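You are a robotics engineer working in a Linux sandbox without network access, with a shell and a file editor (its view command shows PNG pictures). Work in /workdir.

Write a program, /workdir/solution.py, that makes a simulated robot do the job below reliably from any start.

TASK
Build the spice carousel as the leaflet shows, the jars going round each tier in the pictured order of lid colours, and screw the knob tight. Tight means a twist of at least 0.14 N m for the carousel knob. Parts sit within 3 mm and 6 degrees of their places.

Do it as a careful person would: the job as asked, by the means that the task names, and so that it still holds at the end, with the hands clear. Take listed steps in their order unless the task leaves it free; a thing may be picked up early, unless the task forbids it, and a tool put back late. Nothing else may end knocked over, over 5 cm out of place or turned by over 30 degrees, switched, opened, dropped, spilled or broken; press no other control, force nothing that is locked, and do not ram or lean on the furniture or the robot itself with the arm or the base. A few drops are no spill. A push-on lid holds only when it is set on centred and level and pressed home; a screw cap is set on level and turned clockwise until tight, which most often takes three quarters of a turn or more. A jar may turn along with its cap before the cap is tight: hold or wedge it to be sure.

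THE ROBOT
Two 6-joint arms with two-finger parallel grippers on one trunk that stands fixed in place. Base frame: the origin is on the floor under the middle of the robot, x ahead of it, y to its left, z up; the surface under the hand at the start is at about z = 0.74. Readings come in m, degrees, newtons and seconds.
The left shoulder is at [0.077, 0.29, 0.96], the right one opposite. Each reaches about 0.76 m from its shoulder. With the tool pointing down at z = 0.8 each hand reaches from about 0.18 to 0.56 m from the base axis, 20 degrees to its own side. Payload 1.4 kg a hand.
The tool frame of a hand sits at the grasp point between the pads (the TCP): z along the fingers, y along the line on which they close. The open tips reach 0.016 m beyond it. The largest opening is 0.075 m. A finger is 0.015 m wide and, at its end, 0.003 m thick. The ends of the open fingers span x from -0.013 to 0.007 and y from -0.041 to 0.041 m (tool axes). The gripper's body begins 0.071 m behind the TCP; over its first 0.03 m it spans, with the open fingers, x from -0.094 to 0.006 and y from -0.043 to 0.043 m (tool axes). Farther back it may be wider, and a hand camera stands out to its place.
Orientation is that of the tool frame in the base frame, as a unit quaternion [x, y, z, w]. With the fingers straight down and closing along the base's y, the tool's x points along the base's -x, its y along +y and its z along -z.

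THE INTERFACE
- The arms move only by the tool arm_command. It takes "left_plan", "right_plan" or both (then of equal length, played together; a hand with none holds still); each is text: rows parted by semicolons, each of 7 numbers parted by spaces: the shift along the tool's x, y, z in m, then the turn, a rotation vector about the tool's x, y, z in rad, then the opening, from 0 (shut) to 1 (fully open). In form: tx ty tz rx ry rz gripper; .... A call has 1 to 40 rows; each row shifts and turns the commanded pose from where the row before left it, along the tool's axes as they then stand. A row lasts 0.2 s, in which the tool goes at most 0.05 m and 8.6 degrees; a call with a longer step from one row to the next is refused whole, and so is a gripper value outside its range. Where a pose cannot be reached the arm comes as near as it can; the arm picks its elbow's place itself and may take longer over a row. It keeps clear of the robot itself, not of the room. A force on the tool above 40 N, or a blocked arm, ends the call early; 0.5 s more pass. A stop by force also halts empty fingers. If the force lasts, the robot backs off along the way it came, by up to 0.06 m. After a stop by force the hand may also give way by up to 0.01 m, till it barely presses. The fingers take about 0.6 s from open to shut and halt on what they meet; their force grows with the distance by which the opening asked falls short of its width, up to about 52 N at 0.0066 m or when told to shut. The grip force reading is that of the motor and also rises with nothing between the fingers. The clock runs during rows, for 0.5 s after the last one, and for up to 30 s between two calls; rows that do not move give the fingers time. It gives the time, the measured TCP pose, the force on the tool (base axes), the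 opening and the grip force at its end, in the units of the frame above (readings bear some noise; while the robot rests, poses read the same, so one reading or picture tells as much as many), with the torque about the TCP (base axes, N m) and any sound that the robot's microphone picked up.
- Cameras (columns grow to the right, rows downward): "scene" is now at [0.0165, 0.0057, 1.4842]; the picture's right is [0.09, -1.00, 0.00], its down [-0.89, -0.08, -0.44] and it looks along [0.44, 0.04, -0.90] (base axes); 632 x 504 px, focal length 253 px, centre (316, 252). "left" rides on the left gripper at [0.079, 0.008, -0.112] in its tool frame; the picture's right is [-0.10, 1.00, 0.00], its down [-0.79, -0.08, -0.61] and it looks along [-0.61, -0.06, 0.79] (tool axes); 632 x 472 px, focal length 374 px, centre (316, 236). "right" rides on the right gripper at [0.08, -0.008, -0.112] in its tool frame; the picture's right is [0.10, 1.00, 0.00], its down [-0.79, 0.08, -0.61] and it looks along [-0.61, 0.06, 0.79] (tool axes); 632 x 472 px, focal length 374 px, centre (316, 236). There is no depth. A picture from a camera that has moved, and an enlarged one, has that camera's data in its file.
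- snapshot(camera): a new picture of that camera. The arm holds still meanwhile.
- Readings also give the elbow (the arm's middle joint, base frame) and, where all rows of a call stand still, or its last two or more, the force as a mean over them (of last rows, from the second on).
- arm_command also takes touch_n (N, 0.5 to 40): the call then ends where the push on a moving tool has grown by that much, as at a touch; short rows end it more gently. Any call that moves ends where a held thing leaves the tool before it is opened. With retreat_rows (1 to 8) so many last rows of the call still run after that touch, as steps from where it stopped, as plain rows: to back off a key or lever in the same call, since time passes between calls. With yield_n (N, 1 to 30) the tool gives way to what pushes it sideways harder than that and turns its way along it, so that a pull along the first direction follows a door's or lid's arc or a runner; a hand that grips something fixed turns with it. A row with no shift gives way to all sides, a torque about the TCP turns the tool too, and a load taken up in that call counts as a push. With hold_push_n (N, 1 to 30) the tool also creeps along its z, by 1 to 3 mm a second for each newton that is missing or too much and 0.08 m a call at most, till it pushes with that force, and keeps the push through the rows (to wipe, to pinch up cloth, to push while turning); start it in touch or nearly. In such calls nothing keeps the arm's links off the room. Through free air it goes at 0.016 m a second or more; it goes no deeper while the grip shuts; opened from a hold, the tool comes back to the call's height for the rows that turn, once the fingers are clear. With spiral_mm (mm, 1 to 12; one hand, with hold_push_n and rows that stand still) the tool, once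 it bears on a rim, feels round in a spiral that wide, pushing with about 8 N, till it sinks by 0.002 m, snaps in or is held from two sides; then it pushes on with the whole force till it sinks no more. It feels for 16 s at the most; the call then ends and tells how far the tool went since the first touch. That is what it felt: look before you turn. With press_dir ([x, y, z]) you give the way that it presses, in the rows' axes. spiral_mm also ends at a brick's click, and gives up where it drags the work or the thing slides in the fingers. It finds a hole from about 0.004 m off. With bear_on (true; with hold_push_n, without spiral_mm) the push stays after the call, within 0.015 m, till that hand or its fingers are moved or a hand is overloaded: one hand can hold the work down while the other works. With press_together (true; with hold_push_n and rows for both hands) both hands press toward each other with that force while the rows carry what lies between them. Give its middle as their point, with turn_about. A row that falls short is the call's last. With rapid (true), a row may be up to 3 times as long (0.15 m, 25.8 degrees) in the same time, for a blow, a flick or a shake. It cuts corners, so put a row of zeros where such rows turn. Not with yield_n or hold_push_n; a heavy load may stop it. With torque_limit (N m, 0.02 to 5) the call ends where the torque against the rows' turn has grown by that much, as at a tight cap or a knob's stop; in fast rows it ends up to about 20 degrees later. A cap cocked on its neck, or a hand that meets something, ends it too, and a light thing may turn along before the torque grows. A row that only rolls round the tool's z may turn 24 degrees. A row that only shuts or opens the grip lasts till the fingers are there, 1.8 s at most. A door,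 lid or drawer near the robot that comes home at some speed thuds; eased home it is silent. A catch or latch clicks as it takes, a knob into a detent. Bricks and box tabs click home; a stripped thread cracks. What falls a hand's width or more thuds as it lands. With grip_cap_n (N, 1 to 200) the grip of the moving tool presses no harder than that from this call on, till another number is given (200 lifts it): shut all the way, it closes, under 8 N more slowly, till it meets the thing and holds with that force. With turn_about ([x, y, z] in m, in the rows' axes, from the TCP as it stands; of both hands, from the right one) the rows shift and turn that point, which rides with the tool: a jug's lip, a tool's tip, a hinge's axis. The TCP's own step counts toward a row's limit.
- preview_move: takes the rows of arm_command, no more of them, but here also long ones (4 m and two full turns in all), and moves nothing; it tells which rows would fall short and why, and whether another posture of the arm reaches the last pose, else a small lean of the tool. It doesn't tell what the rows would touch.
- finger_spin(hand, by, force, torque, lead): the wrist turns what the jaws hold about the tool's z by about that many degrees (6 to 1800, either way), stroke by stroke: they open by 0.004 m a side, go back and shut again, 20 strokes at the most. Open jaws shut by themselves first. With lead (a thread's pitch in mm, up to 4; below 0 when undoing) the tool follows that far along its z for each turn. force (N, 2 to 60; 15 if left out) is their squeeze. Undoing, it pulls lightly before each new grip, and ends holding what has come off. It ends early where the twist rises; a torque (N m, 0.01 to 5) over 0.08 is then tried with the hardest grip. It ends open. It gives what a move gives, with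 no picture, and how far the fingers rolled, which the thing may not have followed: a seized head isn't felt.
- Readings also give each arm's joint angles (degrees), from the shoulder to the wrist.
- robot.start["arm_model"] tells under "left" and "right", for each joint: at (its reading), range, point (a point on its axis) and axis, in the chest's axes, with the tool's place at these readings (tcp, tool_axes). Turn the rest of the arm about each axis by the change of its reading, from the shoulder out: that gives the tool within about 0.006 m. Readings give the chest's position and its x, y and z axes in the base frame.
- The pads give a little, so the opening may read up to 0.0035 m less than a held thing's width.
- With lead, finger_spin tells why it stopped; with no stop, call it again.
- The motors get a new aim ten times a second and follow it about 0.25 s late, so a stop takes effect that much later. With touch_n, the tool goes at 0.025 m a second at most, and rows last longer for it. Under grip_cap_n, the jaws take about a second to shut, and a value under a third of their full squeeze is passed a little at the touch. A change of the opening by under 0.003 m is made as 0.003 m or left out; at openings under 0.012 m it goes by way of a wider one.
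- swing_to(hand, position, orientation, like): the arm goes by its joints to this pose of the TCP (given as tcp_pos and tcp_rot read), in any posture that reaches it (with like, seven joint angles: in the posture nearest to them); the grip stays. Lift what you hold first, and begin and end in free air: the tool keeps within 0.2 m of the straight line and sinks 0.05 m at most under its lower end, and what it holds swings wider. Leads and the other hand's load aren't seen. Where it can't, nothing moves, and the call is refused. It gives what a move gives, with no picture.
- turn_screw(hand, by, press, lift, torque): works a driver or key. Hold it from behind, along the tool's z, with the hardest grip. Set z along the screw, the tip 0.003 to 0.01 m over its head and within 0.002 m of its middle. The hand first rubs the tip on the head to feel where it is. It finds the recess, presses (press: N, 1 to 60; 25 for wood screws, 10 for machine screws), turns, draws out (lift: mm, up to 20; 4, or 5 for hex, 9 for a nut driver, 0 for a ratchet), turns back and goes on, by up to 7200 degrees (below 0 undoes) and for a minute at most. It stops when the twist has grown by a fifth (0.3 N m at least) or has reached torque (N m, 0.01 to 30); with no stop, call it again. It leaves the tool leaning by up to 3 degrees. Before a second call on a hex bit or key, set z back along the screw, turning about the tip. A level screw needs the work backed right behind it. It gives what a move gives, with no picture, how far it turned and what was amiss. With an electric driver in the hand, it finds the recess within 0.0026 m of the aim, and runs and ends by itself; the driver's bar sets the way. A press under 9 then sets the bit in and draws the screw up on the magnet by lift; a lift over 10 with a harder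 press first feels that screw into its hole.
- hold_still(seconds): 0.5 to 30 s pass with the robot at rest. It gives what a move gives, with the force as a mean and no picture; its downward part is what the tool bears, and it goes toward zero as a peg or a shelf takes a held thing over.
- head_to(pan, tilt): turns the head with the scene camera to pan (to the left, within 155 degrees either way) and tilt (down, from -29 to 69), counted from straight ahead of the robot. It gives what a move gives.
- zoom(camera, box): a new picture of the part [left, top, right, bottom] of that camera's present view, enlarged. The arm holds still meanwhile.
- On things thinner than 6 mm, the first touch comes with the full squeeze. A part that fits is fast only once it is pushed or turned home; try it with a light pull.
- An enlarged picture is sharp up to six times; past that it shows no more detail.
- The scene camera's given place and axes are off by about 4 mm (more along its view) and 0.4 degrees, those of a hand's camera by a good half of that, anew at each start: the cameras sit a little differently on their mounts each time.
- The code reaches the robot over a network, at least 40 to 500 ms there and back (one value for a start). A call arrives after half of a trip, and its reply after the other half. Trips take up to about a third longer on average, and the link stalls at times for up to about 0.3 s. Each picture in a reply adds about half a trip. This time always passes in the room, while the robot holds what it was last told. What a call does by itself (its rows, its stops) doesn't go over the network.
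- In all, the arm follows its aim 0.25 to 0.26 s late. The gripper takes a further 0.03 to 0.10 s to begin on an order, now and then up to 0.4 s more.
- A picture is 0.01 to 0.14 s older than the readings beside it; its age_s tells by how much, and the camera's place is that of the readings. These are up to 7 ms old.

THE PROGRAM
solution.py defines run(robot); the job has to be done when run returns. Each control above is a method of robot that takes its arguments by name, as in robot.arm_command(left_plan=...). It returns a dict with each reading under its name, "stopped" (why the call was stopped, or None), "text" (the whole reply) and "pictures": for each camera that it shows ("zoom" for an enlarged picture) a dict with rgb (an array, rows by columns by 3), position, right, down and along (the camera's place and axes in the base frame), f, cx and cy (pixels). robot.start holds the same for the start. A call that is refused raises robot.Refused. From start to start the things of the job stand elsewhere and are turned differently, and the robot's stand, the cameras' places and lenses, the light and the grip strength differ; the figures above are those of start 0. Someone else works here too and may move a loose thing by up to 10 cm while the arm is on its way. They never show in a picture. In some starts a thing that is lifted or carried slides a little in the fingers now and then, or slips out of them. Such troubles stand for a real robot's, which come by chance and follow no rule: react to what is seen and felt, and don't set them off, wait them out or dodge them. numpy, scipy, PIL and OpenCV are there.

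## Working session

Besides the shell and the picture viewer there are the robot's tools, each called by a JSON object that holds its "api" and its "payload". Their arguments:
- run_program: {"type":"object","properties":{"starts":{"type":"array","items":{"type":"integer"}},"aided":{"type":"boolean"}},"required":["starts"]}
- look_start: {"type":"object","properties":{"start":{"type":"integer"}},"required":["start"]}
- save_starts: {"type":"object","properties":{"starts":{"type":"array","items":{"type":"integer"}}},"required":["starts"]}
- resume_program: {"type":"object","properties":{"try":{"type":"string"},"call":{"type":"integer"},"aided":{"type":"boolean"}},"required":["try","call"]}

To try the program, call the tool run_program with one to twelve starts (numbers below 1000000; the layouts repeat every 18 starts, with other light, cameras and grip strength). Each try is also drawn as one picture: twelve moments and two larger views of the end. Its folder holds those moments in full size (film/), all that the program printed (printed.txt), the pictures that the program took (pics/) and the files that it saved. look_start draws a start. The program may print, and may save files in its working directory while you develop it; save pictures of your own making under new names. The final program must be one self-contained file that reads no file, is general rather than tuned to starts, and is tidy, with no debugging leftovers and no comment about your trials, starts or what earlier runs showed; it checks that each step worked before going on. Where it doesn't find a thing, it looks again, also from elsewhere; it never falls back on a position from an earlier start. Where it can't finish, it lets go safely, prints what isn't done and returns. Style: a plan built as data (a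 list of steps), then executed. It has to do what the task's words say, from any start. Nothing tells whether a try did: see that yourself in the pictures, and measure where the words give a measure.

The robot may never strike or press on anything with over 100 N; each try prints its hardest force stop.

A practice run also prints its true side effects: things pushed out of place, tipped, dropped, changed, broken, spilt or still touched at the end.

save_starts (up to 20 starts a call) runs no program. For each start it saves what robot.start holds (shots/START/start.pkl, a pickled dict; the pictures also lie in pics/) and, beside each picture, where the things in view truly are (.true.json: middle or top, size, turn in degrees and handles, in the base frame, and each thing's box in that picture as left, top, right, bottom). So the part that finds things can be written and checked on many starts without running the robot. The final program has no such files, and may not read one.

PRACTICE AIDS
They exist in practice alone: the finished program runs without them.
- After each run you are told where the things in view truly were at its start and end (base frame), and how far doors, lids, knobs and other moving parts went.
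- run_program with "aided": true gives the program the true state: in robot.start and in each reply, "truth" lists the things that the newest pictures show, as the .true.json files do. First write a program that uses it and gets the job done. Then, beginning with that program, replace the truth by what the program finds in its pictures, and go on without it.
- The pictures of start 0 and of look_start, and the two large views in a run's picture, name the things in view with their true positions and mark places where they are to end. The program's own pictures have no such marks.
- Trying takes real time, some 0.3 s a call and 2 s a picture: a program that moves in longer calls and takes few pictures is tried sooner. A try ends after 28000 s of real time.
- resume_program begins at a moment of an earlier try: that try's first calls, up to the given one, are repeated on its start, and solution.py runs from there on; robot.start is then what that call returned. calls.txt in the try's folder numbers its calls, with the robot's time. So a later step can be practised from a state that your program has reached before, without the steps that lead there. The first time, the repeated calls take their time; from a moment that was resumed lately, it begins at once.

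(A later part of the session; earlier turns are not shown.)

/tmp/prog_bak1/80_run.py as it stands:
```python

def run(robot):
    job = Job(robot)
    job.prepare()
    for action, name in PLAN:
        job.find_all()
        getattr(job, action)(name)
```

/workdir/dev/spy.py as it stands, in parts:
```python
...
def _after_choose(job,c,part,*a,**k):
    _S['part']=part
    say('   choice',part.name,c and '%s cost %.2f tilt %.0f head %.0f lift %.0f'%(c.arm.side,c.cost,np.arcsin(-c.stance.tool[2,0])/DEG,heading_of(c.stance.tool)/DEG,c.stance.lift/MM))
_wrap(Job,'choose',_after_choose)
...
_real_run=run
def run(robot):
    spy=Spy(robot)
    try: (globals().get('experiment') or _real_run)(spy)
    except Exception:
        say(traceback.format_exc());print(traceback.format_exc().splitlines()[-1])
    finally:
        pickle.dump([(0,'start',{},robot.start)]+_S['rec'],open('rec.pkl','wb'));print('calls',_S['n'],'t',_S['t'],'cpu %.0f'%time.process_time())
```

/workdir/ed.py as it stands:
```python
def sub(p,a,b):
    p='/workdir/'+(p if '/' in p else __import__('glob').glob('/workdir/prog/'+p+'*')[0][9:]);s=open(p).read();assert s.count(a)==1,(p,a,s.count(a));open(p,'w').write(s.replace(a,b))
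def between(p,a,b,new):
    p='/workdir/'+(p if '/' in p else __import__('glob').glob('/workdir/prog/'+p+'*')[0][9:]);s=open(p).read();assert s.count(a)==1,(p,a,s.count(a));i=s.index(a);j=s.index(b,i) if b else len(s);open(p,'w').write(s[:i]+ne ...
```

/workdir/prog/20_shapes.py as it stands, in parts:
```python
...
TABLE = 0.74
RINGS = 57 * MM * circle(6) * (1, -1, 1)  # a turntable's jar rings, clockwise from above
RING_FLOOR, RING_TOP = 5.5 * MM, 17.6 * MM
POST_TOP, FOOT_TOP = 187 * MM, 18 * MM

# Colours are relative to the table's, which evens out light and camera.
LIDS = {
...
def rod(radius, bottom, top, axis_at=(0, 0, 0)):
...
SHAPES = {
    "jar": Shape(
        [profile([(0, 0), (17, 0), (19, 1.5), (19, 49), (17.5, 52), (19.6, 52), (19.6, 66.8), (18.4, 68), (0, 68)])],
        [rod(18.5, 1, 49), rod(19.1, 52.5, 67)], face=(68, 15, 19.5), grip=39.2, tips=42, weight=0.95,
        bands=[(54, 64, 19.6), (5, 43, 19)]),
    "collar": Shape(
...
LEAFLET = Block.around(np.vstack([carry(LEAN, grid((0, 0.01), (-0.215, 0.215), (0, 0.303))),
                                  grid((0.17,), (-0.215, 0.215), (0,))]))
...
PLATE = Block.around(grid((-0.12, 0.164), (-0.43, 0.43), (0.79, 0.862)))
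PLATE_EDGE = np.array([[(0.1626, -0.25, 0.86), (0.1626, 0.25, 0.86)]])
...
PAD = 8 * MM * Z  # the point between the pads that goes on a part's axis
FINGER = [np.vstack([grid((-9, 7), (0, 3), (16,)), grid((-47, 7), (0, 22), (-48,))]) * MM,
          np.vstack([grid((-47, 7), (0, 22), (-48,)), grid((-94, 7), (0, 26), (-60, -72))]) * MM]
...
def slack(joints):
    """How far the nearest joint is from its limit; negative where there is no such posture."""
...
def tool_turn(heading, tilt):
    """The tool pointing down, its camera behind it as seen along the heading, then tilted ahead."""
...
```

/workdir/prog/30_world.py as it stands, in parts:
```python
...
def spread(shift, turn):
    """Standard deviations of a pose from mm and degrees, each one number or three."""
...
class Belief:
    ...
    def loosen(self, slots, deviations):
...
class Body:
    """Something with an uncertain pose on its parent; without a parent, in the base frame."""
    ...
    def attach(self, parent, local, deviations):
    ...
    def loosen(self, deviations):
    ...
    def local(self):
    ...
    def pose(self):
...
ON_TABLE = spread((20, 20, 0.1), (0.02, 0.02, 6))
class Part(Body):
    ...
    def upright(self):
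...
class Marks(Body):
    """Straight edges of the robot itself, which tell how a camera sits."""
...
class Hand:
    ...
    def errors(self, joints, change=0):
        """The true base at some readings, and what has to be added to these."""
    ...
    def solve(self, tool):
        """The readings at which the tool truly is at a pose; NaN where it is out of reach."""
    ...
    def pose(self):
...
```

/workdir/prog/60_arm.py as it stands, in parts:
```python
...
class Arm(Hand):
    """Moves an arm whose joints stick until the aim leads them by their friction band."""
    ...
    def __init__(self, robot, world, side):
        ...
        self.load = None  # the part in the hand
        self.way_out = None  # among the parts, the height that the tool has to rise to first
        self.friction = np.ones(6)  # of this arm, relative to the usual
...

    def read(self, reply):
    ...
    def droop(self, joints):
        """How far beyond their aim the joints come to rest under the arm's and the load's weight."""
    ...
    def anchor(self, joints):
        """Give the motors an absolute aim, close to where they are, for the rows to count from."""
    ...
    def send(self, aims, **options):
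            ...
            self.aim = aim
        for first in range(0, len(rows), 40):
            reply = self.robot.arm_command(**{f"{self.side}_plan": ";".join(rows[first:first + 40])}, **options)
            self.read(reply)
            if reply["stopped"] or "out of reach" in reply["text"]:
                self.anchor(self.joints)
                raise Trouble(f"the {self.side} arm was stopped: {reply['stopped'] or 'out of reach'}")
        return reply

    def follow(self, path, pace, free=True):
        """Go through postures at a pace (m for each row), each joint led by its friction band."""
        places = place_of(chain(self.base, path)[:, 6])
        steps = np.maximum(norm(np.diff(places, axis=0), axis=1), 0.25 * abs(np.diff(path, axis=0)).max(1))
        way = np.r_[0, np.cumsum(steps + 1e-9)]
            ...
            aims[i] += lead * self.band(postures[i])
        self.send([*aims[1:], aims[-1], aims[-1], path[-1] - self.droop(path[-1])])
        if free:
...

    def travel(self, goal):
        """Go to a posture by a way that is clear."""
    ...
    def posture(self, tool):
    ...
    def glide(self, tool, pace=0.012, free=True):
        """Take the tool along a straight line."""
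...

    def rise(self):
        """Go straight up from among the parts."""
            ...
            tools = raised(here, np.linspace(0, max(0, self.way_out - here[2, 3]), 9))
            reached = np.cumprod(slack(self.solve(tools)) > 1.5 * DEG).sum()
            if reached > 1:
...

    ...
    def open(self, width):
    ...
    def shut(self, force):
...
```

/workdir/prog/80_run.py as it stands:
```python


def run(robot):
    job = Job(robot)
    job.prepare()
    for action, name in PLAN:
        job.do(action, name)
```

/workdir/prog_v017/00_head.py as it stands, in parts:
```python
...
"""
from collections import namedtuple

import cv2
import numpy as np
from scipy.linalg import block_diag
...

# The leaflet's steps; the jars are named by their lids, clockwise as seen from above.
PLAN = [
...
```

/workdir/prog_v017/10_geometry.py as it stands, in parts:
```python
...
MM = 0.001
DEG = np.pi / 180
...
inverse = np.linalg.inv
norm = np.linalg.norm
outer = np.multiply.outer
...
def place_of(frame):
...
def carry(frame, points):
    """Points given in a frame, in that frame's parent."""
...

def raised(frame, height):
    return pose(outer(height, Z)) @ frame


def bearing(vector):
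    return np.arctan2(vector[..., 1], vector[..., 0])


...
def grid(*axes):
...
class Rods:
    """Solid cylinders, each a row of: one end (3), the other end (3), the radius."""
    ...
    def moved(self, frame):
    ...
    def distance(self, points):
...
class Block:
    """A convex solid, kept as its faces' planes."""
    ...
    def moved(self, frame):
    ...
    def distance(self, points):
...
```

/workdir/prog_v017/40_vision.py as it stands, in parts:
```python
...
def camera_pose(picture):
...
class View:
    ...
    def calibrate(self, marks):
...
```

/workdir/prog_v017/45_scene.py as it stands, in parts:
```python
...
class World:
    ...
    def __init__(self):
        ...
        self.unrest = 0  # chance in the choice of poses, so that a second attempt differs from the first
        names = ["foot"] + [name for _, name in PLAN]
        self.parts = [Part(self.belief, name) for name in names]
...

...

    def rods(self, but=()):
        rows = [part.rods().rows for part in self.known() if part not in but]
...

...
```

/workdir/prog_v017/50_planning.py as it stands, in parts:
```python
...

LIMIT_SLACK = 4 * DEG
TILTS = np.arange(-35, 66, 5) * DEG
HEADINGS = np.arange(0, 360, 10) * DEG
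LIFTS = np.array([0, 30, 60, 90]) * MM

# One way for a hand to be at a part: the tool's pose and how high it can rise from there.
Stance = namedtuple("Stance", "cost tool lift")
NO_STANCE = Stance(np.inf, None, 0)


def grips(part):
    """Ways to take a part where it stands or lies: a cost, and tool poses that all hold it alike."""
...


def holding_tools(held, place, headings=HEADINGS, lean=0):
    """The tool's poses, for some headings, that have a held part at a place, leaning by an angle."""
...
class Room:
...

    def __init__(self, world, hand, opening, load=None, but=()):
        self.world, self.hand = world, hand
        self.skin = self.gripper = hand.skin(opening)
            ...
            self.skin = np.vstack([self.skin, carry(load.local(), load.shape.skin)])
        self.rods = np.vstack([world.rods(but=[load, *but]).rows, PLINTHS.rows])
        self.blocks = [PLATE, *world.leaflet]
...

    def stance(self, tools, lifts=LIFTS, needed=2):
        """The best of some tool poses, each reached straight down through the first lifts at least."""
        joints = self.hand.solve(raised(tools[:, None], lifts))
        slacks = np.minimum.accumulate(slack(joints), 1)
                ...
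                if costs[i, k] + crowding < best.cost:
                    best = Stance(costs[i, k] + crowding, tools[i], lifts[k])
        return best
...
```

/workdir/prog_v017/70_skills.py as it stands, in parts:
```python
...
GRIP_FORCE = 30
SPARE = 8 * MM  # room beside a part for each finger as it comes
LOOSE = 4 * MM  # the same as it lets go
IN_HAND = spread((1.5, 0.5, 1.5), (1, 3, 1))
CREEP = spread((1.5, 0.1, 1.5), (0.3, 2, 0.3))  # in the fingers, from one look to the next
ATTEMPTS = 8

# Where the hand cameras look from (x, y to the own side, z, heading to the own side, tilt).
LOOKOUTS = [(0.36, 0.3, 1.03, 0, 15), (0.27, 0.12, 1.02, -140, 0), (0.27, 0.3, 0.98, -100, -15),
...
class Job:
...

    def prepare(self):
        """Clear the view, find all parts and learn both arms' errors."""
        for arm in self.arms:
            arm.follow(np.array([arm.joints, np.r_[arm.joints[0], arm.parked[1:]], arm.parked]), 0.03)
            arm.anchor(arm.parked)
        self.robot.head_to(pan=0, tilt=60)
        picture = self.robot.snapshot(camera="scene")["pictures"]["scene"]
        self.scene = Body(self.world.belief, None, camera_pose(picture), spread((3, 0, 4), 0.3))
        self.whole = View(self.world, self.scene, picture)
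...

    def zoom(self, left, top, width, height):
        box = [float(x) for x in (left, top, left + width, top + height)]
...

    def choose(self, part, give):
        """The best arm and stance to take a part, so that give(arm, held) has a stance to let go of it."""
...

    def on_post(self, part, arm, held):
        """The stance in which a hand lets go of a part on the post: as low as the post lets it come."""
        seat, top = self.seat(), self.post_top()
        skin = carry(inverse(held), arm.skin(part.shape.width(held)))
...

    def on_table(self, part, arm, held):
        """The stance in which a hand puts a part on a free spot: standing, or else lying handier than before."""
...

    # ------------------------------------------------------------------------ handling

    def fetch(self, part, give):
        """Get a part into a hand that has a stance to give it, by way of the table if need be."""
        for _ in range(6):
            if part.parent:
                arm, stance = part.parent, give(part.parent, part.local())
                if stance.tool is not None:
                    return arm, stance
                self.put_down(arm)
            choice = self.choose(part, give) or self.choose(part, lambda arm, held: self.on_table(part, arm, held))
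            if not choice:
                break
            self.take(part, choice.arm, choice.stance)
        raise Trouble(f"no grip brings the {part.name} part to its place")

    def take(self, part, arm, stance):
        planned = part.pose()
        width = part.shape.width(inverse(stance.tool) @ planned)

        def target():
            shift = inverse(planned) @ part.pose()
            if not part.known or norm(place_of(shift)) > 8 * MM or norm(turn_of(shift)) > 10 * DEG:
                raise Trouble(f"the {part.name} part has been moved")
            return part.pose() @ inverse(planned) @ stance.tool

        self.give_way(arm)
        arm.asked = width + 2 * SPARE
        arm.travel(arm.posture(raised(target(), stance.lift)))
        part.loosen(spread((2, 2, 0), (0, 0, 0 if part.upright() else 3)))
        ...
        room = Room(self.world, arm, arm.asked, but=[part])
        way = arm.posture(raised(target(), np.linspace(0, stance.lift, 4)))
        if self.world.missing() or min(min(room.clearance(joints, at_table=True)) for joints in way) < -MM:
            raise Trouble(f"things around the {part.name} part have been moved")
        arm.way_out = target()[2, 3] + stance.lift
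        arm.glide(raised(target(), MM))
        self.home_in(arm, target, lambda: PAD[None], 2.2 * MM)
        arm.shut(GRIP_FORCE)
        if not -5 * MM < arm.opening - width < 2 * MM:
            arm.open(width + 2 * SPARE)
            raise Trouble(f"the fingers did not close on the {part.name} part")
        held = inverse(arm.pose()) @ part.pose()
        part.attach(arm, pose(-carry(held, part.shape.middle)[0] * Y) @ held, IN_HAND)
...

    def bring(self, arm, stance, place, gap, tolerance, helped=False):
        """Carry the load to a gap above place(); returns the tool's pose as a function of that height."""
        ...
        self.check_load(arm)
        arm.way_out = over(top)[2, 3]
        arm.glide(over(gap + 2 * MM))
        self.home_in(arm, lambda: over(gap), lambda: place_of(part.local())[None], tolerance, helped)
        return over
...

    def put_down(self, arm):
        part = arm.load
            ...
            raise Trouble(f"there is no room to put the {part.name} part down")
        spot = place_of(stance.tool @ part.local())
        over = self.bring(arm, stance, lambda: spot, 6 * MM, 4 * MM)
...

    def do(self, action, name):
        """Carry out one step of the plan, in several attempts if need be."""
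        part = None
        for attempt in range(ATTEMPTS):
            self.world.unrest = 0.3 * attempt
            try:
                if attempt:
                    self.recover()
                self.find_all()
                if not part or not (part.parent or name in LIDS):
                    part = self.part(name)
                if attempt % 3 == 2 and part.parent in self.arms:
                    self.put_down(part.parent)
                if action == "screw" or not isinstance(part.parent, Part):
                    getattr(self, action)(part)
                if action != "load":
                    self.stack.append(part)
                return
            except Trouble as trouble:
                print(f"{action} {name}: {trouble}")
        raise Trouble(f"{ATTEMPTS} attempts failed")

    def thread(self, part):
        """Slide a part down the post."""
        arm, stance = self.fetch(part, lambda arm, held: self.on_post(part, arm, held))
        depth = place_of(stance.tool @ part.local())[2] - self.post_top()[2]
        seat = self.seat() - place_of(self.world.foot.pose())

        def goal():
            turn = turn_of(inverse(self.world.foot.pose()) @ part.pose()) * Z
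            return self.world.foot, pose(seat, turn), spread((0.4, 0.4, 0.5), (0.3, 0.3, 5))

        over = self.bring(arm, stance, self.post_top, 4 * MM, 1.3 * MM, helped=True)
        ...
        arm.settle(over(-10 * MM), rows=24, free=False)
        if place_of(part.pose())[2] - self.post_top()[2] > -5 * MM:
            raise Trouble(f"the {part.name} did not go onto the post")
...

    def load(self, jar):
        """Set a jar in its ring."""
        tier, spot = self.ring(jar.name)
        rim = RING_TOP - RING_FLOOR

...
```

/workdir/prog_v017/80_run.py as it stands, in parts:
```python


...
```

View /workdir/pics/l.png

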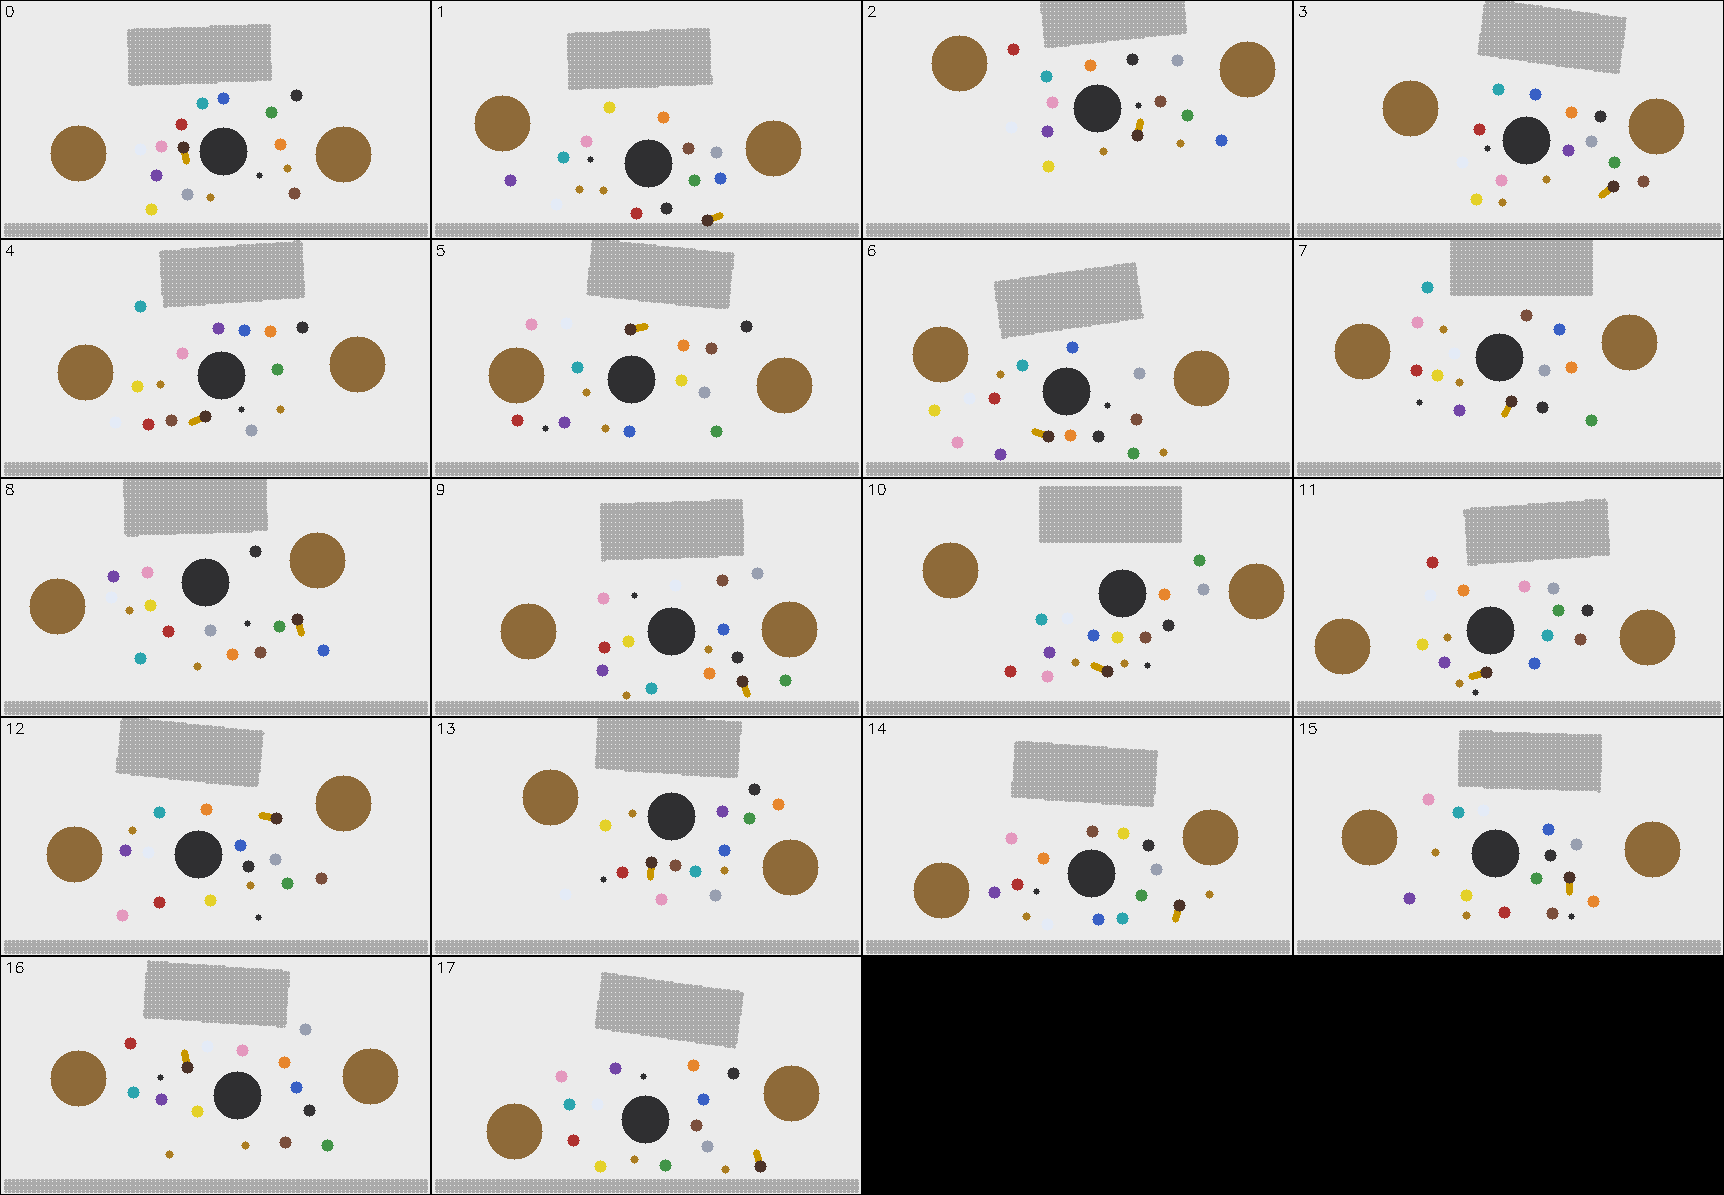

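```bash
cd /workdir; cat > /tmp/e4.py <<'EOF'
from ed import *
between('00',"# The leaflet's steps",None,'''# The jars are named by their lids, and go round each tier clockwise as seen from above.
LOWER = ("white", "black", "brown", "yellow", "orange", "red")
UPPER = ("grey", "pink", "purple", "blue", "teal", "green")

PLAN = [
    ("make_room", "carousel"),
    ("thread", "collar"),
    ("thread", "turntable"),
    *[("load", lid) for lid in LOWER],
    ("inspect", "lower tier"),
    ("thread", "spacer"),
    ("thread", "turntable"),
    ("thread", "collar"),
    ("thread", "knob"),
    ("tighten", "knob"),
    *[("load", lid) for lid in UPPER],
    ("inspect", "upper tier"),
]
''')
sub('20','POST_TOP, FOOT_TOP = 187 * MM, 18 * MM\n','''POST_TOP, FOOT_TOP = 187 * MM, 18 * MM
THREAD_START, PITCH = 181 * MM, 1.25 * MM  # where the knob rests before it is turned
''')
sub('45','''names = ["foot"] + [name for _, name in PLAN]''','''names = ["foot"] + [name for action, name in PLAN if action in ("thread", "load")]''')
sub('45','''    def rods(self, but=()):''','''    def loose(self):
        return [part for part in self.parts[1:] if not part.parent]

    def rods(self, but=()):''')
between('50','def grips(part):','def holding_tools','''def grips(shape, frame):
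    """Ways to take a part that stands or lies at a pose: a cost, and tool poses that all hold it alike."""
    if frame[2, 2] > 0.7:
        for tilt in TILTS:
            tool = tool_turn(0, tilt) @ pose(-PAD)
            tool = raised(tool, shape.tips - carry(tool, FINGER[0])[:, 2].min())
            yield (tilt - 12 * DEG) ** 2, frame @ pose(turn=outer(HEADINGS, Z)) @ tool
        return
    for quarter in range(4) if shape.height < 60 * MM else (0, 2):
        between = carry(frame, shape.middle if quarter % 2 else outer([shape.tips + 11 * MM], Z))[0]
        for tilt, lean in grid(np.arange(-45, 46, 5), (0,) if quarter % 2 else (0, -20, 20)) * DEG:
            tool = tool_turn(bearing(frame[:, 2]) + quarter * np.pi / 2, tilt)
            tool = pose(between, lean * frame[:3, 2]) @ tool @ pose(-PAD)
            finger = FINGER[0] + (shape.width(inverse(tool) @ frame) / 2 + SPARE) * Y
            lowest = carry(tool, np.vstack([finger, finger * (1, -1, 1)]))[:, 2].min()
            tool = tool @ pose(max(0, TABLE + 3 * MM - lowest) / tool[2, 2] * Z)
            yield 0.3 * tilt**2 + 2 * abs(lean) + quarter % 2, tool[None]


''')
sub('50','''LIFTS = np.array([0, 30, 60, 90]) * MM
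''','''LIFTS = np.array([0, 30, 60, 90]) * MM
SPARE = 8 * MM  # room beside a part for each finger as it comes
LOOSE = 4 * MM  # the same as it lets go
''')
sub('50','''load=None, but=()):
''','''load=None, but=(), extra=()):
''')
sub('50','PLINTHS.rows])','PLINTHS.rows, *extra])')
between('60','''        for first in range(0, len(rows), 40):''','''    def follow(''','''        for first in range(0, len(rows), 40):
            try:
                reply = self.robot.arm_command(**{f"{self.side}_plan": ";".join(rows[first:first + 40])}, **options)
                self.read(reply)
                stop = reply["stopped"] or "out of reach" in reply["text"] and "out of reach"
            except self.robot.Refused as refusal:
                stop = str(refusal)
            if stop:
                self.anchor(self.joints)
                raise (Tight if "torque grew" in stop else Trouble)(f"the {self.side} arm was stopped: {stop}")

''')
sub('50','''LIMIT_SLACK = 4''','''class Tight(Trouble):
    """A turn has met the torque that was to end it."""


LIMIT_SLACK = 4''')
sub('60','def follow(self, path, pace, free=True):','def follow(self, path, pace, free=True, **options):')
sub('60','path[-1] - self.droop(path[-1])])','path[-1] - self.droop(path[-1])], **options)')

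sub('70','''SPARE = 8 * MM  # room beside a part for each finger as it comes
LOOSE = 4 * MM  # the same as it lets go
''','''TIGHT = 0.22  # N m, safely above the 0.14 asked for
MOST_TURNS = 12
''')
between('70','''    def prepare(self):''','''        for arm in self.arms:
            for lookout in LOOKOUTS[:2]''','''    def prepare(self):
        """Clear the view, find all parts and learn both arms' errors."""
        for arm in self.arms:
            arm.follow(np.array([arm.joints, np.r_[arm.joints[0], arm.parked[1:]], arm.parked]), 0.03)
            arm.anchor(arm.parked)
        if not any(self.overview(pan, tilt) for pan, tilt in HEAD_POSES):
            raise Trouble("the leaflet and the foot were not found")
''')
sub('70','''    def zoom(self, left''','''    def overview(self, pan, tilt):
        """Turn the head and seek everything from there. Returns whether the leaflet and the foot were found."""
        self.robot.head_to(pan=pan, tilt=tilt)
        picture = self.robot.snapshot(camera="scene")["pictures"]["scene"]
        self.scene = Body(self.world.belief, None, camera_pose(picture), spread((3, 0, 4), 0.3))
        self.whole = View(self.world, self.scene, picture)
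        score, frame = self.close_up(grid((0.5, 0.92), (-0.3, 0.3), (TABLE, TABLE + 0.2))).leaflet()
        if score > 0.5:
            self.world.leaflet = [LEAFLET.moved(frame)]
        panorama = self.panorama()
        panorama.calibrate(Marks(self.world.belief, None, PLATE_EDGE))
        self.survey(panorama)
        return bool(self.world.leaflet) and self.world.foot.known

    def zoom(self, left''')
sub('70','''# Where the hand cameras look from''','''HEAD_POSES = [(0, 60), (6, 55), (-6, 65)]  # pan and tilt in degrees
# Where the hand cameras look from''')
between('70','''    def choose(self, part, give):''','''    def on_post(''','''    def choose(self, part, give=None, frame=None, but=(), extra=()):
        """The best arm and stance to take a part, so that give(arm, held) has a stance to let go of it.

        For looking ahead, the part may be thought at another pose, with some parts gone and extra rods there.
        """
        frame = part.pose() if frame is None else frame
        offers = [(cost + norm((place_of(frame) - place_of(arm.base))[:2]) ** 2, arm, tools)
                  for cost, tools in grips(part.shape, frame) for arm in self.arms]
        best = Choice(np.inf, None, None)
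        for cost, arm, tools in sorted(offers, key=lambda offer: offer[0]):
            if cost < best.cost and slack(arm.solve(tools)).max() > LIMIT_SLACK:
                width = part.shape.width(inverse(tools[0]) @ frame)
                take = Room(self.world, arm, width + 2 * SPARE, but=[part, *but], extra=extra).stance(tools)
                cost += take.cost
                if give and cost < best.cost:
                    cost += give(arm, inverse(take.tool) @ frame).cost
                best = Choice(cost, arm, take) if cost < best.cost else best
        return best

    def later_cost(self, part, frame):
        """How hard it will be to take a part at a pose once the carousel has grown until that part's turn."""
        height = 105 if part.name in (*LOWER, "spacer", "turntable") else 195
        carousel = rod(85, 0, height, place_of(self.world.foot.pose()))
        return self.choose(part, frame=frame, but=self.world.loose(), extra=[carousel]).cost

    def in_the_way(self, part):
        """The loose part that most hinders the taking of a part."""
        others = [other for other in self.world.loose() if other is not part]
        _, arm, stance = self.choose(part, partial(self.on_table, part), but=others)
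        if not arm or not others:
            raise Trouble(f"there is no grip on the {part.name} part")
        skin = carry(stance.tool, arm.skin(part.shape.width(inverse(stance.tool) @ part.pose()) + 2 * SPARE))
        return min(others, key=lambda other: other.rods().distance(skin).min())

    def seat(self, part=None):
        """The place on the post where the next part comes to rest."""
        height = FOOT_TOP + sum(below.shape.height for below in self.stack if below.name != "knob")
        return place_of(self.world.foot.pose()) + (THREAD_START if part and part.name == "knob" else height) * Z

    def post_top(self):
        return place_of(self.world.foot.pose()) + POST_TOP * Z

''')
sub('70','seat, top = self.seat(), self.post_top()','seat, top = self.seat(part), self.post_top()')
between('70','''    def on_table(self''','''    # ------------------------------------------------------------------------ handling''','''    def table_stances(self, part, arm, held):
        """Stances in which a hand puts a part on free spots, the handiest first: standing, and then lying."""
        room = Room(self.world, arm, part.shape.width(held) + 2 * LOOSE, but=[part])
        free = Rods(room.rods).distance(self.spots + 0.015 * Z) - part.shape.radius
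        reach = norm((self.spots - place_of(arm.base))[:, :2], axis=1)
        spots = []
        for i in np.argsort(0.3 * abs(reach - 0.34) + 0.1 * abs(self.spots[:, 1]) - np.minimum(free, 0.1)):
            if free[i] > 0.02 and reach[i] < 0.55 and all(norm(self.spots[i] - spot) > 0.05 for spot in spots):
                spots.append(self.spots[i])
        lying = part.shape.lying() if len(part.shape.bands) else None
        ways = [(0, spot, HEADINGS, 0) for spot in spots[:8] if abs(held[1, 2]) < 0.7]
        ways += [(2, spot + lying[2, 3] * Z, headings, np.arccos(lying[2, 2]))
                 for spot in spots[:4] if lying is not None for headings in np.split(HEADINGS, 9)]
        for cost, *way in ways:
            stance = room.stance(holding_tools(held, *way))
            if stance.cost < EASY:
                yield stance._replace(cost=cost + stance.cost)

    def on_table(self, part, arm, held):
        return next(self.table_stances(part, arm, held), NO_STANCE)

    def stroke(self, knob):
        """The arm that turns the knob best, and its tool's poses about the foot through one clockwise stroke."""
        offers, foot = [], pose(place_of(self.world.foot.pose()))
        for cost, tools in grips(knob.shape, pose(self.seat() + 2 * MM * Z)):
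            for arm in self.arms:
                slacks = slack(arm.solve(raised(tools[:, None], LIFTS[:3]))).min(1)
                for first, count in grid(range(len(tools)), (5, 9, 13)):
                    steps = first - np.arange(count)
                    tightness = 3 * np.exp(-slacks[steps].min() / (6 * DEG))
                    offers.append((cost + tightness - 0.05 * count, arm, inverse(foot) @ tools[steps]))
        return min(offers, key=lambda offer: offer[0])[1:]

    def ring(self, lid):
        """The top turntable, and the place on it for a lid colour."""
        tier = [part for part in self.stack if part.name == "turntable"][-1]
        lids = LOWER if lid in LOWER else UPPER
        if tier not in self.first_ring:
            jars = np.array([place_of(self.part(name).pose()) for name in lids])
            ways = [norm(jars - carry(tier.pose(), np.roll(RINGS, -k, 0)), axis=1).sum() for k in range(6)]
            self.first_ring[tier] = np.argmin(ways)
        return tier, RINGS[(self.first_ring[tier] + lids.index(lid)) % 6] + RING_FLOOR * Z

    def part(self, name):
        """The part of that name to build in next: one that is on its way, or else the one nearest to the foot."""
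        parts = [part for part in self.world.parts if part.name == name and part not in self.stack]
        return min(parts, key=lambda part: (not part.parent, norm(place_of(part.pose()) - self.seat())))

''')
sub('70','ATTEMPTS = 8\n','ATTEMPTS = 8\nEASY = 2  # the cost up to which a stance leaves good room\n')
sub('00','from collections import namedtuple\n','from collections import namedtuple\nfrom functools import partial\nfrom itertools import islice\n')
between('70','''    def fetch(self''','''    def take(self''','''    def fetch(self, part, give):
        """Get a part into a hand that has a stance to give it, by way of the table if need be."""
        for _ in range(8):
            if part.parent:
                arm, stance = part.parent, give(part.parent, part.local())
                if stance.tool is not None:
                    return arm, stance
                self.put_down(arm, lambda frame: self.choose(part, give, frame).cost)
            choice = self.choose(part, give)
            if choice.cost > 2 * EASY:
                relay = self.choose(part, partial(self.on_table, part))
                choice = relay if relay.cost + 2 * EASY < choice.cost else choice
            if choice.arm:
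                self.take(part, choice.arm, choice.stance)
            else:
                self.set_aside(self.in_the_way(part), place_of(part.pose()))
        raise Trouble(f"no grip brings the {part.name} part to its place")

    def set_aside(self, part, away_from):
        """Move a part to a spot where it is easy to take later on."""
        _, arm, stance = self.choose(part, partial(self.on_table, part))
        if not arm:
            raise Trouble(f"the {part.name} part cannot be set aside")
        self.take(part, arm, stance)
        self.put_down(arm, lambda frame: self.later_cost(part, frame) + EASY * (norm(place_of(frame) - away_from) < 0.17))

''')
between('70','''    def put_down(self''','''        spot = place_of(stance.tool @ part.local())''','''    def put_down(self, arm, hardship=lambda frame: 0):
        """Put the load on the table, at a pose from which it is not hard to go on."""
        part, offers = arm.load, []
        for stance in islice(self.table_stances(part, arm, part.local()), 16):
            offers.append((hardship(stance.tool @ part.local()), stance))
            if offers[-1][0] < EASY:
                break
        if not offers:
            raise Trouble(f"there is no room to put the {part.name} part down")
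        stance = min(offers, key=lambda offer: offer[0])[1]
''')
between('70','''    def do(self''','''        arm, stance = self.fetch(part, lambda arm, held: self.on_post''','''    def do(self, action, name):
        """Carry out one step of the plan, in several attempts if need be."""
        for attempt in range(ATTEMPTS):
            self.world.unrest = 0.3 * attempt
            try:
                if attempt:
                    self.recover()
                self.find_all()
                for arm in self.arms:
                    if arm.load and (arm.load.name != name or attempt % 3 == 2):
                        self.put_down(arm)
                return getattr(self, action)(name)
            except Trouble as trouble:
                print(f"{action} {name}: {trouble}")
        raise Trouble(f"{ATTEMPTS} attempts failed")

    def make_room(self, _):
        """Set aside the parts which the growing carousel would shut in."""
        for part in self.world.loose():
            later = self.later_cost(part, part.pose())
            if later > EASY and self.choose(part).cost < later - 0.5:
                self.set_aside(part, self.seat())

    def thread(self, name):
        """Slide a part down the post."""
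        part = self.part(name)
        if part.parent is not self.world.foot:
            self.slide_on(part)
        self.stack.append(part)

    def slide_on(self, part):
''')
sub('70','self.fetch(part, lambda arm, held: self.on_post(part, arm, held))','self.fetch(part, partial(self.on_post, part))')
sub('70','seat = self.seat() - place_of(self.world.foot.pose())','seat = self.seat(part) - place_of(self.world.foot.pose())')
sub('70','self.post_top()[2] > -5 * MM','self.post_top()[2] > -3.5 * MM')
sub('70','''    def load(self, jar):
        """Set a jar in its ring."""
        tier, spot = self.ring(jar.name)
''','''    def tighten(self, _):
        """Turn the knob clockwise, stroke by stroke, until it withstands the torque twice and sits on its collar."""
        knob = self.stack[-1]
        arm, stroke = self.stroke(knob)

        def tools(height=0):
            return pose(place_of(self.world.foot.pose()) + height * Z) @ stroke

        self.give_way(arm)
        arm.asked = knob.shape.grip + 2 * SPARE
        arm.travel(arm.posture(tools(LIFTS[2])[0]))
        self.look(arm)
        arm.way_out = tools(LIFTS[2])[0, 2, 3]
        arm.glide(tools()[0])
        turned = stops = 0
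        while stops < 2:
            knob.loosen(spread((0, 0, 0.5), 0))
            self.home_in(arm, lambda: tools()[0], lambda: PAD[None], 2 * MM)
            self.close_on(arm, knob, knob.shape.grip)
            begun, path = heading_of(arm.pose()), arm.posture(tools(-MM))
            try:
                arm.follow(np.vstack([arm.joints, path[1:]]), 0.035, free=False, torque_limit=TIGHT)
                stops = 0
            except Tight:
                stops += 1
            turn = (begun - heading_of(arm.pose()) + 1) % (2 * np.pi) - 1
            turned, stops = turned + turn, min(stops, 1) if turn > 10 * DEG else stops
            knob.rest = raised(knob.rest, -PITCH * turn / (2 * np.pi))
            arm.open(knob.shape.grip + 2 * SPARE)
            if turned > MOST_TURNS * 2 * np.pi:
                raise Trouble("the knob turns without getting tight")
            back = arm.posture(tools()[:1 + abs(path - arm.joints).sum(1).argmin()])
            arm.follow(np.vstack([arm.joints, back[::-1]]), 0.045, free=False)
        arm.rise()
        knob.loosen(spread((0, 0, 1), 0))
        self.look(arm)
        self.world.check(self.close_up(knob.rods().skin()))
        if place_of(knob.pose())[2] - self.seat()[2] > 3 * MM:
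            raise Trouble("the knob has jammed above its collar")

    def inspect(self, name):
        """With the hands clear, see that each jar of a tier is in its ring, and put it back if not."""
        self.give_way()
        for jar in map(self.part, LOWER if name == "lower tier" else UPPER):
            if not jar.parent or not self.seen_at(jar, self.goals[jar]):
                self.find_all()
                self.load(jar.name)
                raise Trouble(f"the {jar.name} jar had left its ring")

    def finish(self):
        """Put down what a hand still holds, and take both hands clear."""
        for _ in range(3):
            try:
                self.recover()
                for arm in self.arms:
                    if arm.load:
                        self.put_down(arm)
                return self.give_way()
            except Trouble as trouble:
                print(f"Clearing the hands: {trouble}")

    def load(self, lid):
        """Set a jar in its ring."""
        jar, (tier, spot) = self.part(lid), self.ring(lid)
        if jar.parent is tier:
            return
''')
sub('70','''        arm.shut(GRIP_FORCE)
        if not -5 * MM < arm.opening - width < 2 * MM:
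            arm.open(width + 2 * SPARE)
            raise Trouble(f"the fingers did not close on the {part.name} part")
''','''        self.close_on(arm, part, width)
''')
sub('70','''    def bring(self''','''    def close_on(self, arm, part, width):
        arm.shut(GRIP_FORCE)
        if not -5 * MM < arm.opening - width < 2 * MM:
            arm.open(width + 2 * SPARE)
            raise Trouble(f"the fingers did not close on the {part.name} part")

    def bring(self''')
open('/workdir/prog/80_run.py','w').write('''

def run(robot):
    job, steps = Job(robot), list(PLAN)
    try:
        job.prepare()
        while steps:
            job.do(*steps[0])
            steps.pop(0)
    except (Trouble, robot.Refused) as trouble:
        print(f"Giving up: {trouble}")
    job.finish()
    print("Not done: " + "; ".join(map(" ".join, steps)) if steps else "The carousel is built and its knob is tight.")
''')
EOF
python3 /tmp/e4.py; sed -i "s/c and '%s cost/c.arm and '%s cost/" dev/spy.py; cat > t17.py <<'EOF'
exec(open('rec.py').read())
L=pickle.load(open('layouts.pkl','rb'))
class FakeRobot: Refused=KeyError;start=pickle.load(open('shots/0/start.pkl','rb'))
def make(k,seed=0):
    job=Job(FakeRobot);w=job.world;R=w.random=np.random.default_rng(seed*100+k);w.leaflet=[Block(L[k]['leaflet'])]
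    F=[T for n,T in L[k]['parts']];names=[n for n,T in L[k]['parts']]
    lay=[carry(T,SHAPES['knob'].middle)[0]*(1,1,0)+TABLE*Z if n=='knob' else place_of(T) for n,T in zip(names,F)]
    small=[i for i,n in enumerate(names) if n not in('foot','turntable')]
    for _ in range(999):
        perm=dict(zip(small,R.permutation(small) if seed>=100 else small))
        for i,(p,n) in enumerate(zip(w.parts,names)):
            assert p.name==n
            turn=R.uniform(0,7) if seed>=100 else bearing(F[i][:,2] if n=='knob' else F[i][:,0])
            p.attach(None,pose(lay[perm.get(i,i)],turn*Z)@(p.shape.lying() if n=='knob' else pose()),ON_TABLE);p.known=True
        kn=job.part('knob')
        if seed<100 or w.rods(but=[kn]).distance(kn.rods().skin()).min()>.015: break
    for a in job.arms:
        a.joints=a.parked
        if seed: w.belief.mean[a.offsets]=R.normal(0,a.OFFSETS*(.4,.4,.4,1,.8,1));w.belief.mean[a.stand[:2]]=R.normal(0,.005,2)+(4.5*MM*w.belief.mean[a.offsets[3]]/DEG,0)
    places=np.array(lay)
    job.spots=grid(np.arange(0.26, places[:, 0].max(), 0.03),np.arange(places[:, 1].min(), places[:, 1].max(), 0.03), (TABLE,))
    return job
LOG=[]
def go(a,goal):
    t=time.time();path=Room(a.world,a,max(a.opening,a.asked),a.load).path(goal);a.joints=goal
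    if time.time()-t>3: LOG.append('path %.0fs'%(time.time()-t))
Arm.travel=go
def _follow(a,path,*x,**k):
    if k.get('torque_limit'):
        kn=S['job'].stack[-1];LOG.append('%s stroke %d slack %.0f tilt %.0f'%(a.side[0],len(path)*10-10,slack(path).min()/DEG,np.arcsin(-a.pose()[2,0])/DEG)) if not S.get('t') and (len(path)<13 or slack(path).min()<8*DEG) else 0
        S['t']=1;kn.rest=pose(.172*Z);raise Tight()
    a.joints=path[-1]
Arm.follow=_follow
Arm.settle=lambda a,tool,*x,**k:setattr(a,'joints',a.posture(tool))
def _open(a,w): a.asked=a.opening=w
Arm.open=_open
def _close(j,a,p,w): a.asked=0;a.opening=w
Job.close_on=_close
Arm.shut=lambda *a:0
Job.look=lambda j,a,seek=False:{p:1 for p in j.world.parts}
Job.close_up=lambda *a:None
Job.survey=lambda *a:{}
World.check=lambda w,*a:{p:1 for p in w.parts}
S={};_t=Job.take
def tk(j,p,a,st):
    if st.cost>float(os.environ.get('TH',2.2)) or p.name!=S['name']: LOG.append('%s %s %.1f t%.0f h%.0f l%.0f'%(p.name,a.side[0],st.cost,np.arcsin(-st.tool[2,0])/DEG,heading_of(st.tool)/DEG,st.lift/MM))
    _t(j,p,a,st)
Job.take=tk
_p=Job.put_down
def pd(j,a,*x):
    p=a.load;_p(j,a,*x);LOG.append('put %s %s'%('standing' if p.upright() else 'lying',place_of(p.pose())[:2].round(2)))
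Job.put_down=pd
ATTEMPTS=3
_pr=print
def print(*a,**k): _pr(*a,**k) if k else LOG.append(a[0].split(': ',1)[-1])
def play(k,seed,upto=99,show=True):
    S.clear();job=S['job']=make(k,seed);t0=time.time();out=[]
    for action,name in PLAN[:upto]:
        LOG.clear();S['name']=name;t=time.time();was=place_of(job.part(name).pose())[:2] if action in('thread','load') else ''
        try: job.do(action,name)
        except Trouble as e: out.append('FAILED %s %s %s'%(name,was,LOG[:5]));break
        if LOG or time.time()-t>15: out.append('%s %s %.0fs: '%(name,was,time.time()-t)+', '.join(LOG))
    if show: print(k,seed,'%.0fs'%(time.time()-t0),*out,sep=' | ',flush=True)
    return job
if __name__=='__main__':
  for seed in map(int,sys.argv[1].split(',')):
    for k in map(int,sys.argv[2:]): play(k,seed)
EOF
(timeout 560 python3 t17.py 0 0 1 2 3 4 5 6 7 8 > /tmp/a.txt 2>&1 & timeout 560 python3 t17.py 0 9 10 11 12 13 14 15 16 17 > /tmp/b.txt 2>&1; wait); cat /tmp/a.txt /tmp/b.txt
```

```text
0 | 0 | 44s | knob [0.354 0.086] 7s: pink l 0.0 t15 h-30 l90, put standing [0.41 0.3 ] | knob  0s: r stroke 80 slack 36 tilt 30
1 | 0 | 32s | FAILED knob [ 0.191 -0.225] ['there is no grip on the knob part', 'there is no grip on the knob part', 'there is no grip on the knob part']
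2 | 0 | 22s | carousel  4s: orange r 0.1 t50 h50 l90, put standing [ 0.26 -0.04] | knob  0s: r stroke 80 slack 39 tilt 40
3 | 0 | 41s | knob  0s: r stroke 80 slack 39 tilt 35 | purple [ 0.386 -0.182] 7s: path 5s
4 | 0 | 39s | carousel  4s: purple l 0.1 t35 h-30 l90, put standing [ 0.26 -0.01] | red [0.28  0.204] 6s: path 3s | knob [0.287 0.071] 4s: put lying [ 0.38 -0.31] | knob  0s: r stroke 80 slack 37 tilt 35
5 | 0 | 28s | knob  0s: l stroke 80 slack 39 tilt 35
6 | 0 | 39s | knob  0s: l stroke 80 slack 37 tilt 30
7 | 0 | 30s | knob  1s: l stroke 80 slack 40 tilt 40
8 | 0 | 25s | knob  0s: l stroke 80 slack 41 tilt 45
9 | 0 | 42s | knob  0s: r stroke 80 slack 36 tilt 30
10 | 0 | 31s | knob  0s: r stroke 80 slack 39 tilt 35
11 | 0 | 40s | carousel  11s: knob l 0.4 t-20 h-73 l90, put standing [0.44 0.36] | knob  0s: l stroke 80 slack 36 tilt 30
12 | 0 | 30s | knob  0s: l stroke 80 slack 39 tilt 35
13 | 0 | 25s | knob  0s: r stroke 80 slack 39 tilt 45
14 | 0 | 40s | knob  0s: r stroke 80 slack 38 tilt 30
15 | 0 | 34s | knob  0s: l stroke 80 slack 37 tilt 35
16 | 0 | 26s | knob  0s: r stroke 80 slack 41 tilt 35
17 | 0 | 42s | carousel  11s: collar r 0.2 t-10 h40 l90, put standing [ 0.35 -0.26] | knob  0s: l stroke 80 slack 35 tilt 30
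```

```bash
cd /workdir; cat > /tmp/e5.py <<'EOF'
from ed import *
between('10','def raised(frame, height):','def bearing','''def raised(frame, height, slanted=False):
    """A frame moved up by a height: straight, or slanted along its own z."""
    way = frame[..., :3, 2] / frame[..., 2:3, 2] if slanted else Z
    return pose(np.asarray(height)[..., None] * way) @ frame


''')
sub('50','''# One way for a hand to be at a part: the tool's pose and how high it can rise from there.
Stance = namedtuple("Stance", "cost tool lift")
NO_STANCE = Stance(np.inf, None, 0)''','''# One way for a hand to be at a part: the tool's pose, and how high and which way it can rise from there.
Stance = namedtuple("Stance", "cost tool lift slanted")
NO_STANCE = Stance(np.inf, None, 0, False)''')
sub('50','''needed=2):
        """The best of some tool poses, each reached straight down through the first lifts at least."""
        joints = self.hand.solve(raised(tools[:, None], lifts))''','''needed=2, slanted=False):
        """The best of some tool poses, each reached down through the first lifts at least."""
        joints = self.hand.solve(raised(tools[:, None], lifts, slanted))''')
sub('50','tools[i], lifts[k])','tools[i], lifts[k], slanted)')
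sub('60',"self.way_out = None  # among the parts, the height that the tool has to rise to first","self.way_out = None  # among the parts: the height that the tool has to rise to first, and whether slanted")
between('60','    def rise(self):','            reached = np.cumprod','''    def dive(self, tool, slanted=False):
        """Go down among the parts."""
        self.way_out = self.pose()[2, 3], slanted
        self.glide(tool)

    def rise(self):
        """Come up from among the parts."""
        if self.way_out:
            here, (height, slanted) = self.pose(), self.way_out
            tools = raised(here, np.linspace(0, max(0, height - here[2, 3]), 9), slanted)
''')
sub('70','''        best = Choice(np.inf, None, None)
        for cost, arm, tools in sorted(offers, key=lambda offer: offer[0]):
            if cost < best.cost and slack(arm.solve(tools)).max() > LIMIT_SLACK:
                width = part.shape.width(inverse(tools[0]) @ frame)
                take = Room(self.world, arm, width + 2 * SPARE, but=[part, *but], extra=extra).stance(tools)
''','''        by_plate = PLATE.distance(raised(frame, 0.07)[None, :3, 3])[0] < 0.06
        offers = [(*offer, False) for offer in offers] + [(cost + 0.5, *rest, True) for cost, *rest in offers if by_plate]
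        best = Choice(np.inf, None, None)
        for cost, arm, tools, slanted in sorted(offers, key=lambda offer: offer[0]):
            if cost < best.cost and slack(arm.solve(tools)).max() > LIMIT_SLACK:
                width = part.shape.width(inverse(tools[0]) @ frame)
                room = Room(self.world, arm, width + 2 * SPARE, but=[part, *but], extra=extra)
                take = room.stance(tools, slanted=slanted)
''')
sub('70','raised(target(), stance.lift)))','raised(target(), stance.lift, stance.slanted)))')
sub('70','np.linspace(0, stance.lift, 4)))','np.linspace(0, stance.lift, 4), stance.slanted))')
sub('70','''        arm.way_out = target()[2, 3] + stance.lift
        arm.glide(raised(target(), MM))
''','''        arm.dive(raised(target(), MM), stance.slanted)
''')
sub('70','''        arm.way_out = over(top)[2, 3]
        arm.glide(over(gap + 2 * MM))
''','''        arm.dive(over(gap + 2 * MM))
''')
sub('70','''        arm.way_out = tools(LIFTS[2])[0, 2, 3]
        arm.glide(tools()[0])
''','''        arm.dive(tools()[0])
''')
sub('70','''                    tightness = 3 * np.exp(-slacks[steps].min() / (6 * DEG))
                    offers.append((cost + tightness - 0.05 * count, arm, inverse(foot) @ tools[steps]))''','''                    strain = 3 * np.exp(-slacks[steps].min() / (4 * DEG))
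                    offers.append((cost + strain - 0.1 * count, arm, inverse(foot) @ tools[steps]))''')
EOF
python3 /tmp/e5.py; (timeout 570 python3 t17.py 0,1,2 1 6 9 11 > /tmp/a.txt 2>&1 & timeout 570 python3 t17.py 100 0 1 2 3 4 5 6 7 8 9 10 11 12 13 14 15 16 17 > /tmp/b.txt 2>&1; wait); cat /tmp/a.txt /tmp/b.txt
```

```text
1 | 0 | 53s | FAILED knob [ 0.191 -0.225] ['there is no grip on the knob part', 'there is no grip on the knob part', 'there is no grip on the knob part']
6 | 0 | 42s
9 | 0 | 42s
11 | 0 | 43s | carousel  12s: knob l 0.4 t-20 h-73 l90, put standing [0.44 0.36]
1 | 1 | 36s | FAILED knob [ 0.191 -0.225] ['there is no grip on the knob part', 'there is no grip on the knob part', 'there is no grip on the knob part']
6 | 1 | 39s | FAILED purple [0.189 0.232] ['there is no grip on the purple part', 'there is no grip on the purple part', 'there is no grip on the purple part']
9 | 1 | 31s
11 | 1 | 34s | carousel  9s: knob l 0.5 t-20 h-73 l90, put standing [0.44 0.36]
1 | 2 | 36s | FAILED knob [ 0.191 -0.225] ['there is no grip on the knob part', 'there is no grip on the knob part', 'there is no grip on the knob part']
6 | 2 | 30s
9 | 2 | 33s
11 | 2 | 34s | carousel  10s: knob l 0.4 t-20 h-73 l90, put standing [0.44 0.36] | spacer [0.193 0.1  ] 3s: spacer l 2.3 t-5 h-0 l90
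0 | 100 | 39s
1 | 100 | 53s | carousel  18s: grey l 0.1 t0 h3 l90, put standing [0.5  0.24], teal l 0.1 t10 h-6 l90, put standing [0.35 0.33] | FAILED spacer [ 0.18  -0.198] ['there is no grip on the spacer part', 'there is no grip on the spacer part', 'there is no grip on the spacer part']
2 | 100 | 24s | carousel  4s: yellow r 0.1 t60 h69 l90, put standing [ 0.26 -0.04] | white [0.692 0.194] 2s: put standing [0.38 0.32] | knob  0s: r stroke 80 slack 34 tilt 40
3 | 100 | 36s
4 | 100 | 26s
5 | 100 | 28s | knob [0.298 0.122] 6s: put lying [ 0.35 -0.15]
6 | 100 | 33s
7 | 100 | 19s | knob  0s: l stroke 80 slack 35 tilt 40
8 | 100 | 18s | knob  0s: l stroke 80 slack 35 tilt 45
9 | 100 | 39s | carousel  16s: knob r 0.3 t-20 h-19 l90, put lying [ 0.44 -0.28]
10 | 100 | 26s
11 | 100 | 36s | FAILED knob [0.192 0.157] ['there is no grip on the knob part', 'there is no grip on the knob part', 'there is no grip on the knob part']
12 | 100 | 26s
13 | 100 | 21s | knob  0s: r stroke 80 slack 46 tilt 45
14 | 100 | 27s
15 | 100 | 26s | knob [0.563 0.245] 2s: put lying [0.41 0.25]
16 | 100 | 19s
17 | 100 | 41s | carousel  15s: knob r 1.0 t32 h-226 l30, put standing [ 0.35 -0.26]
```

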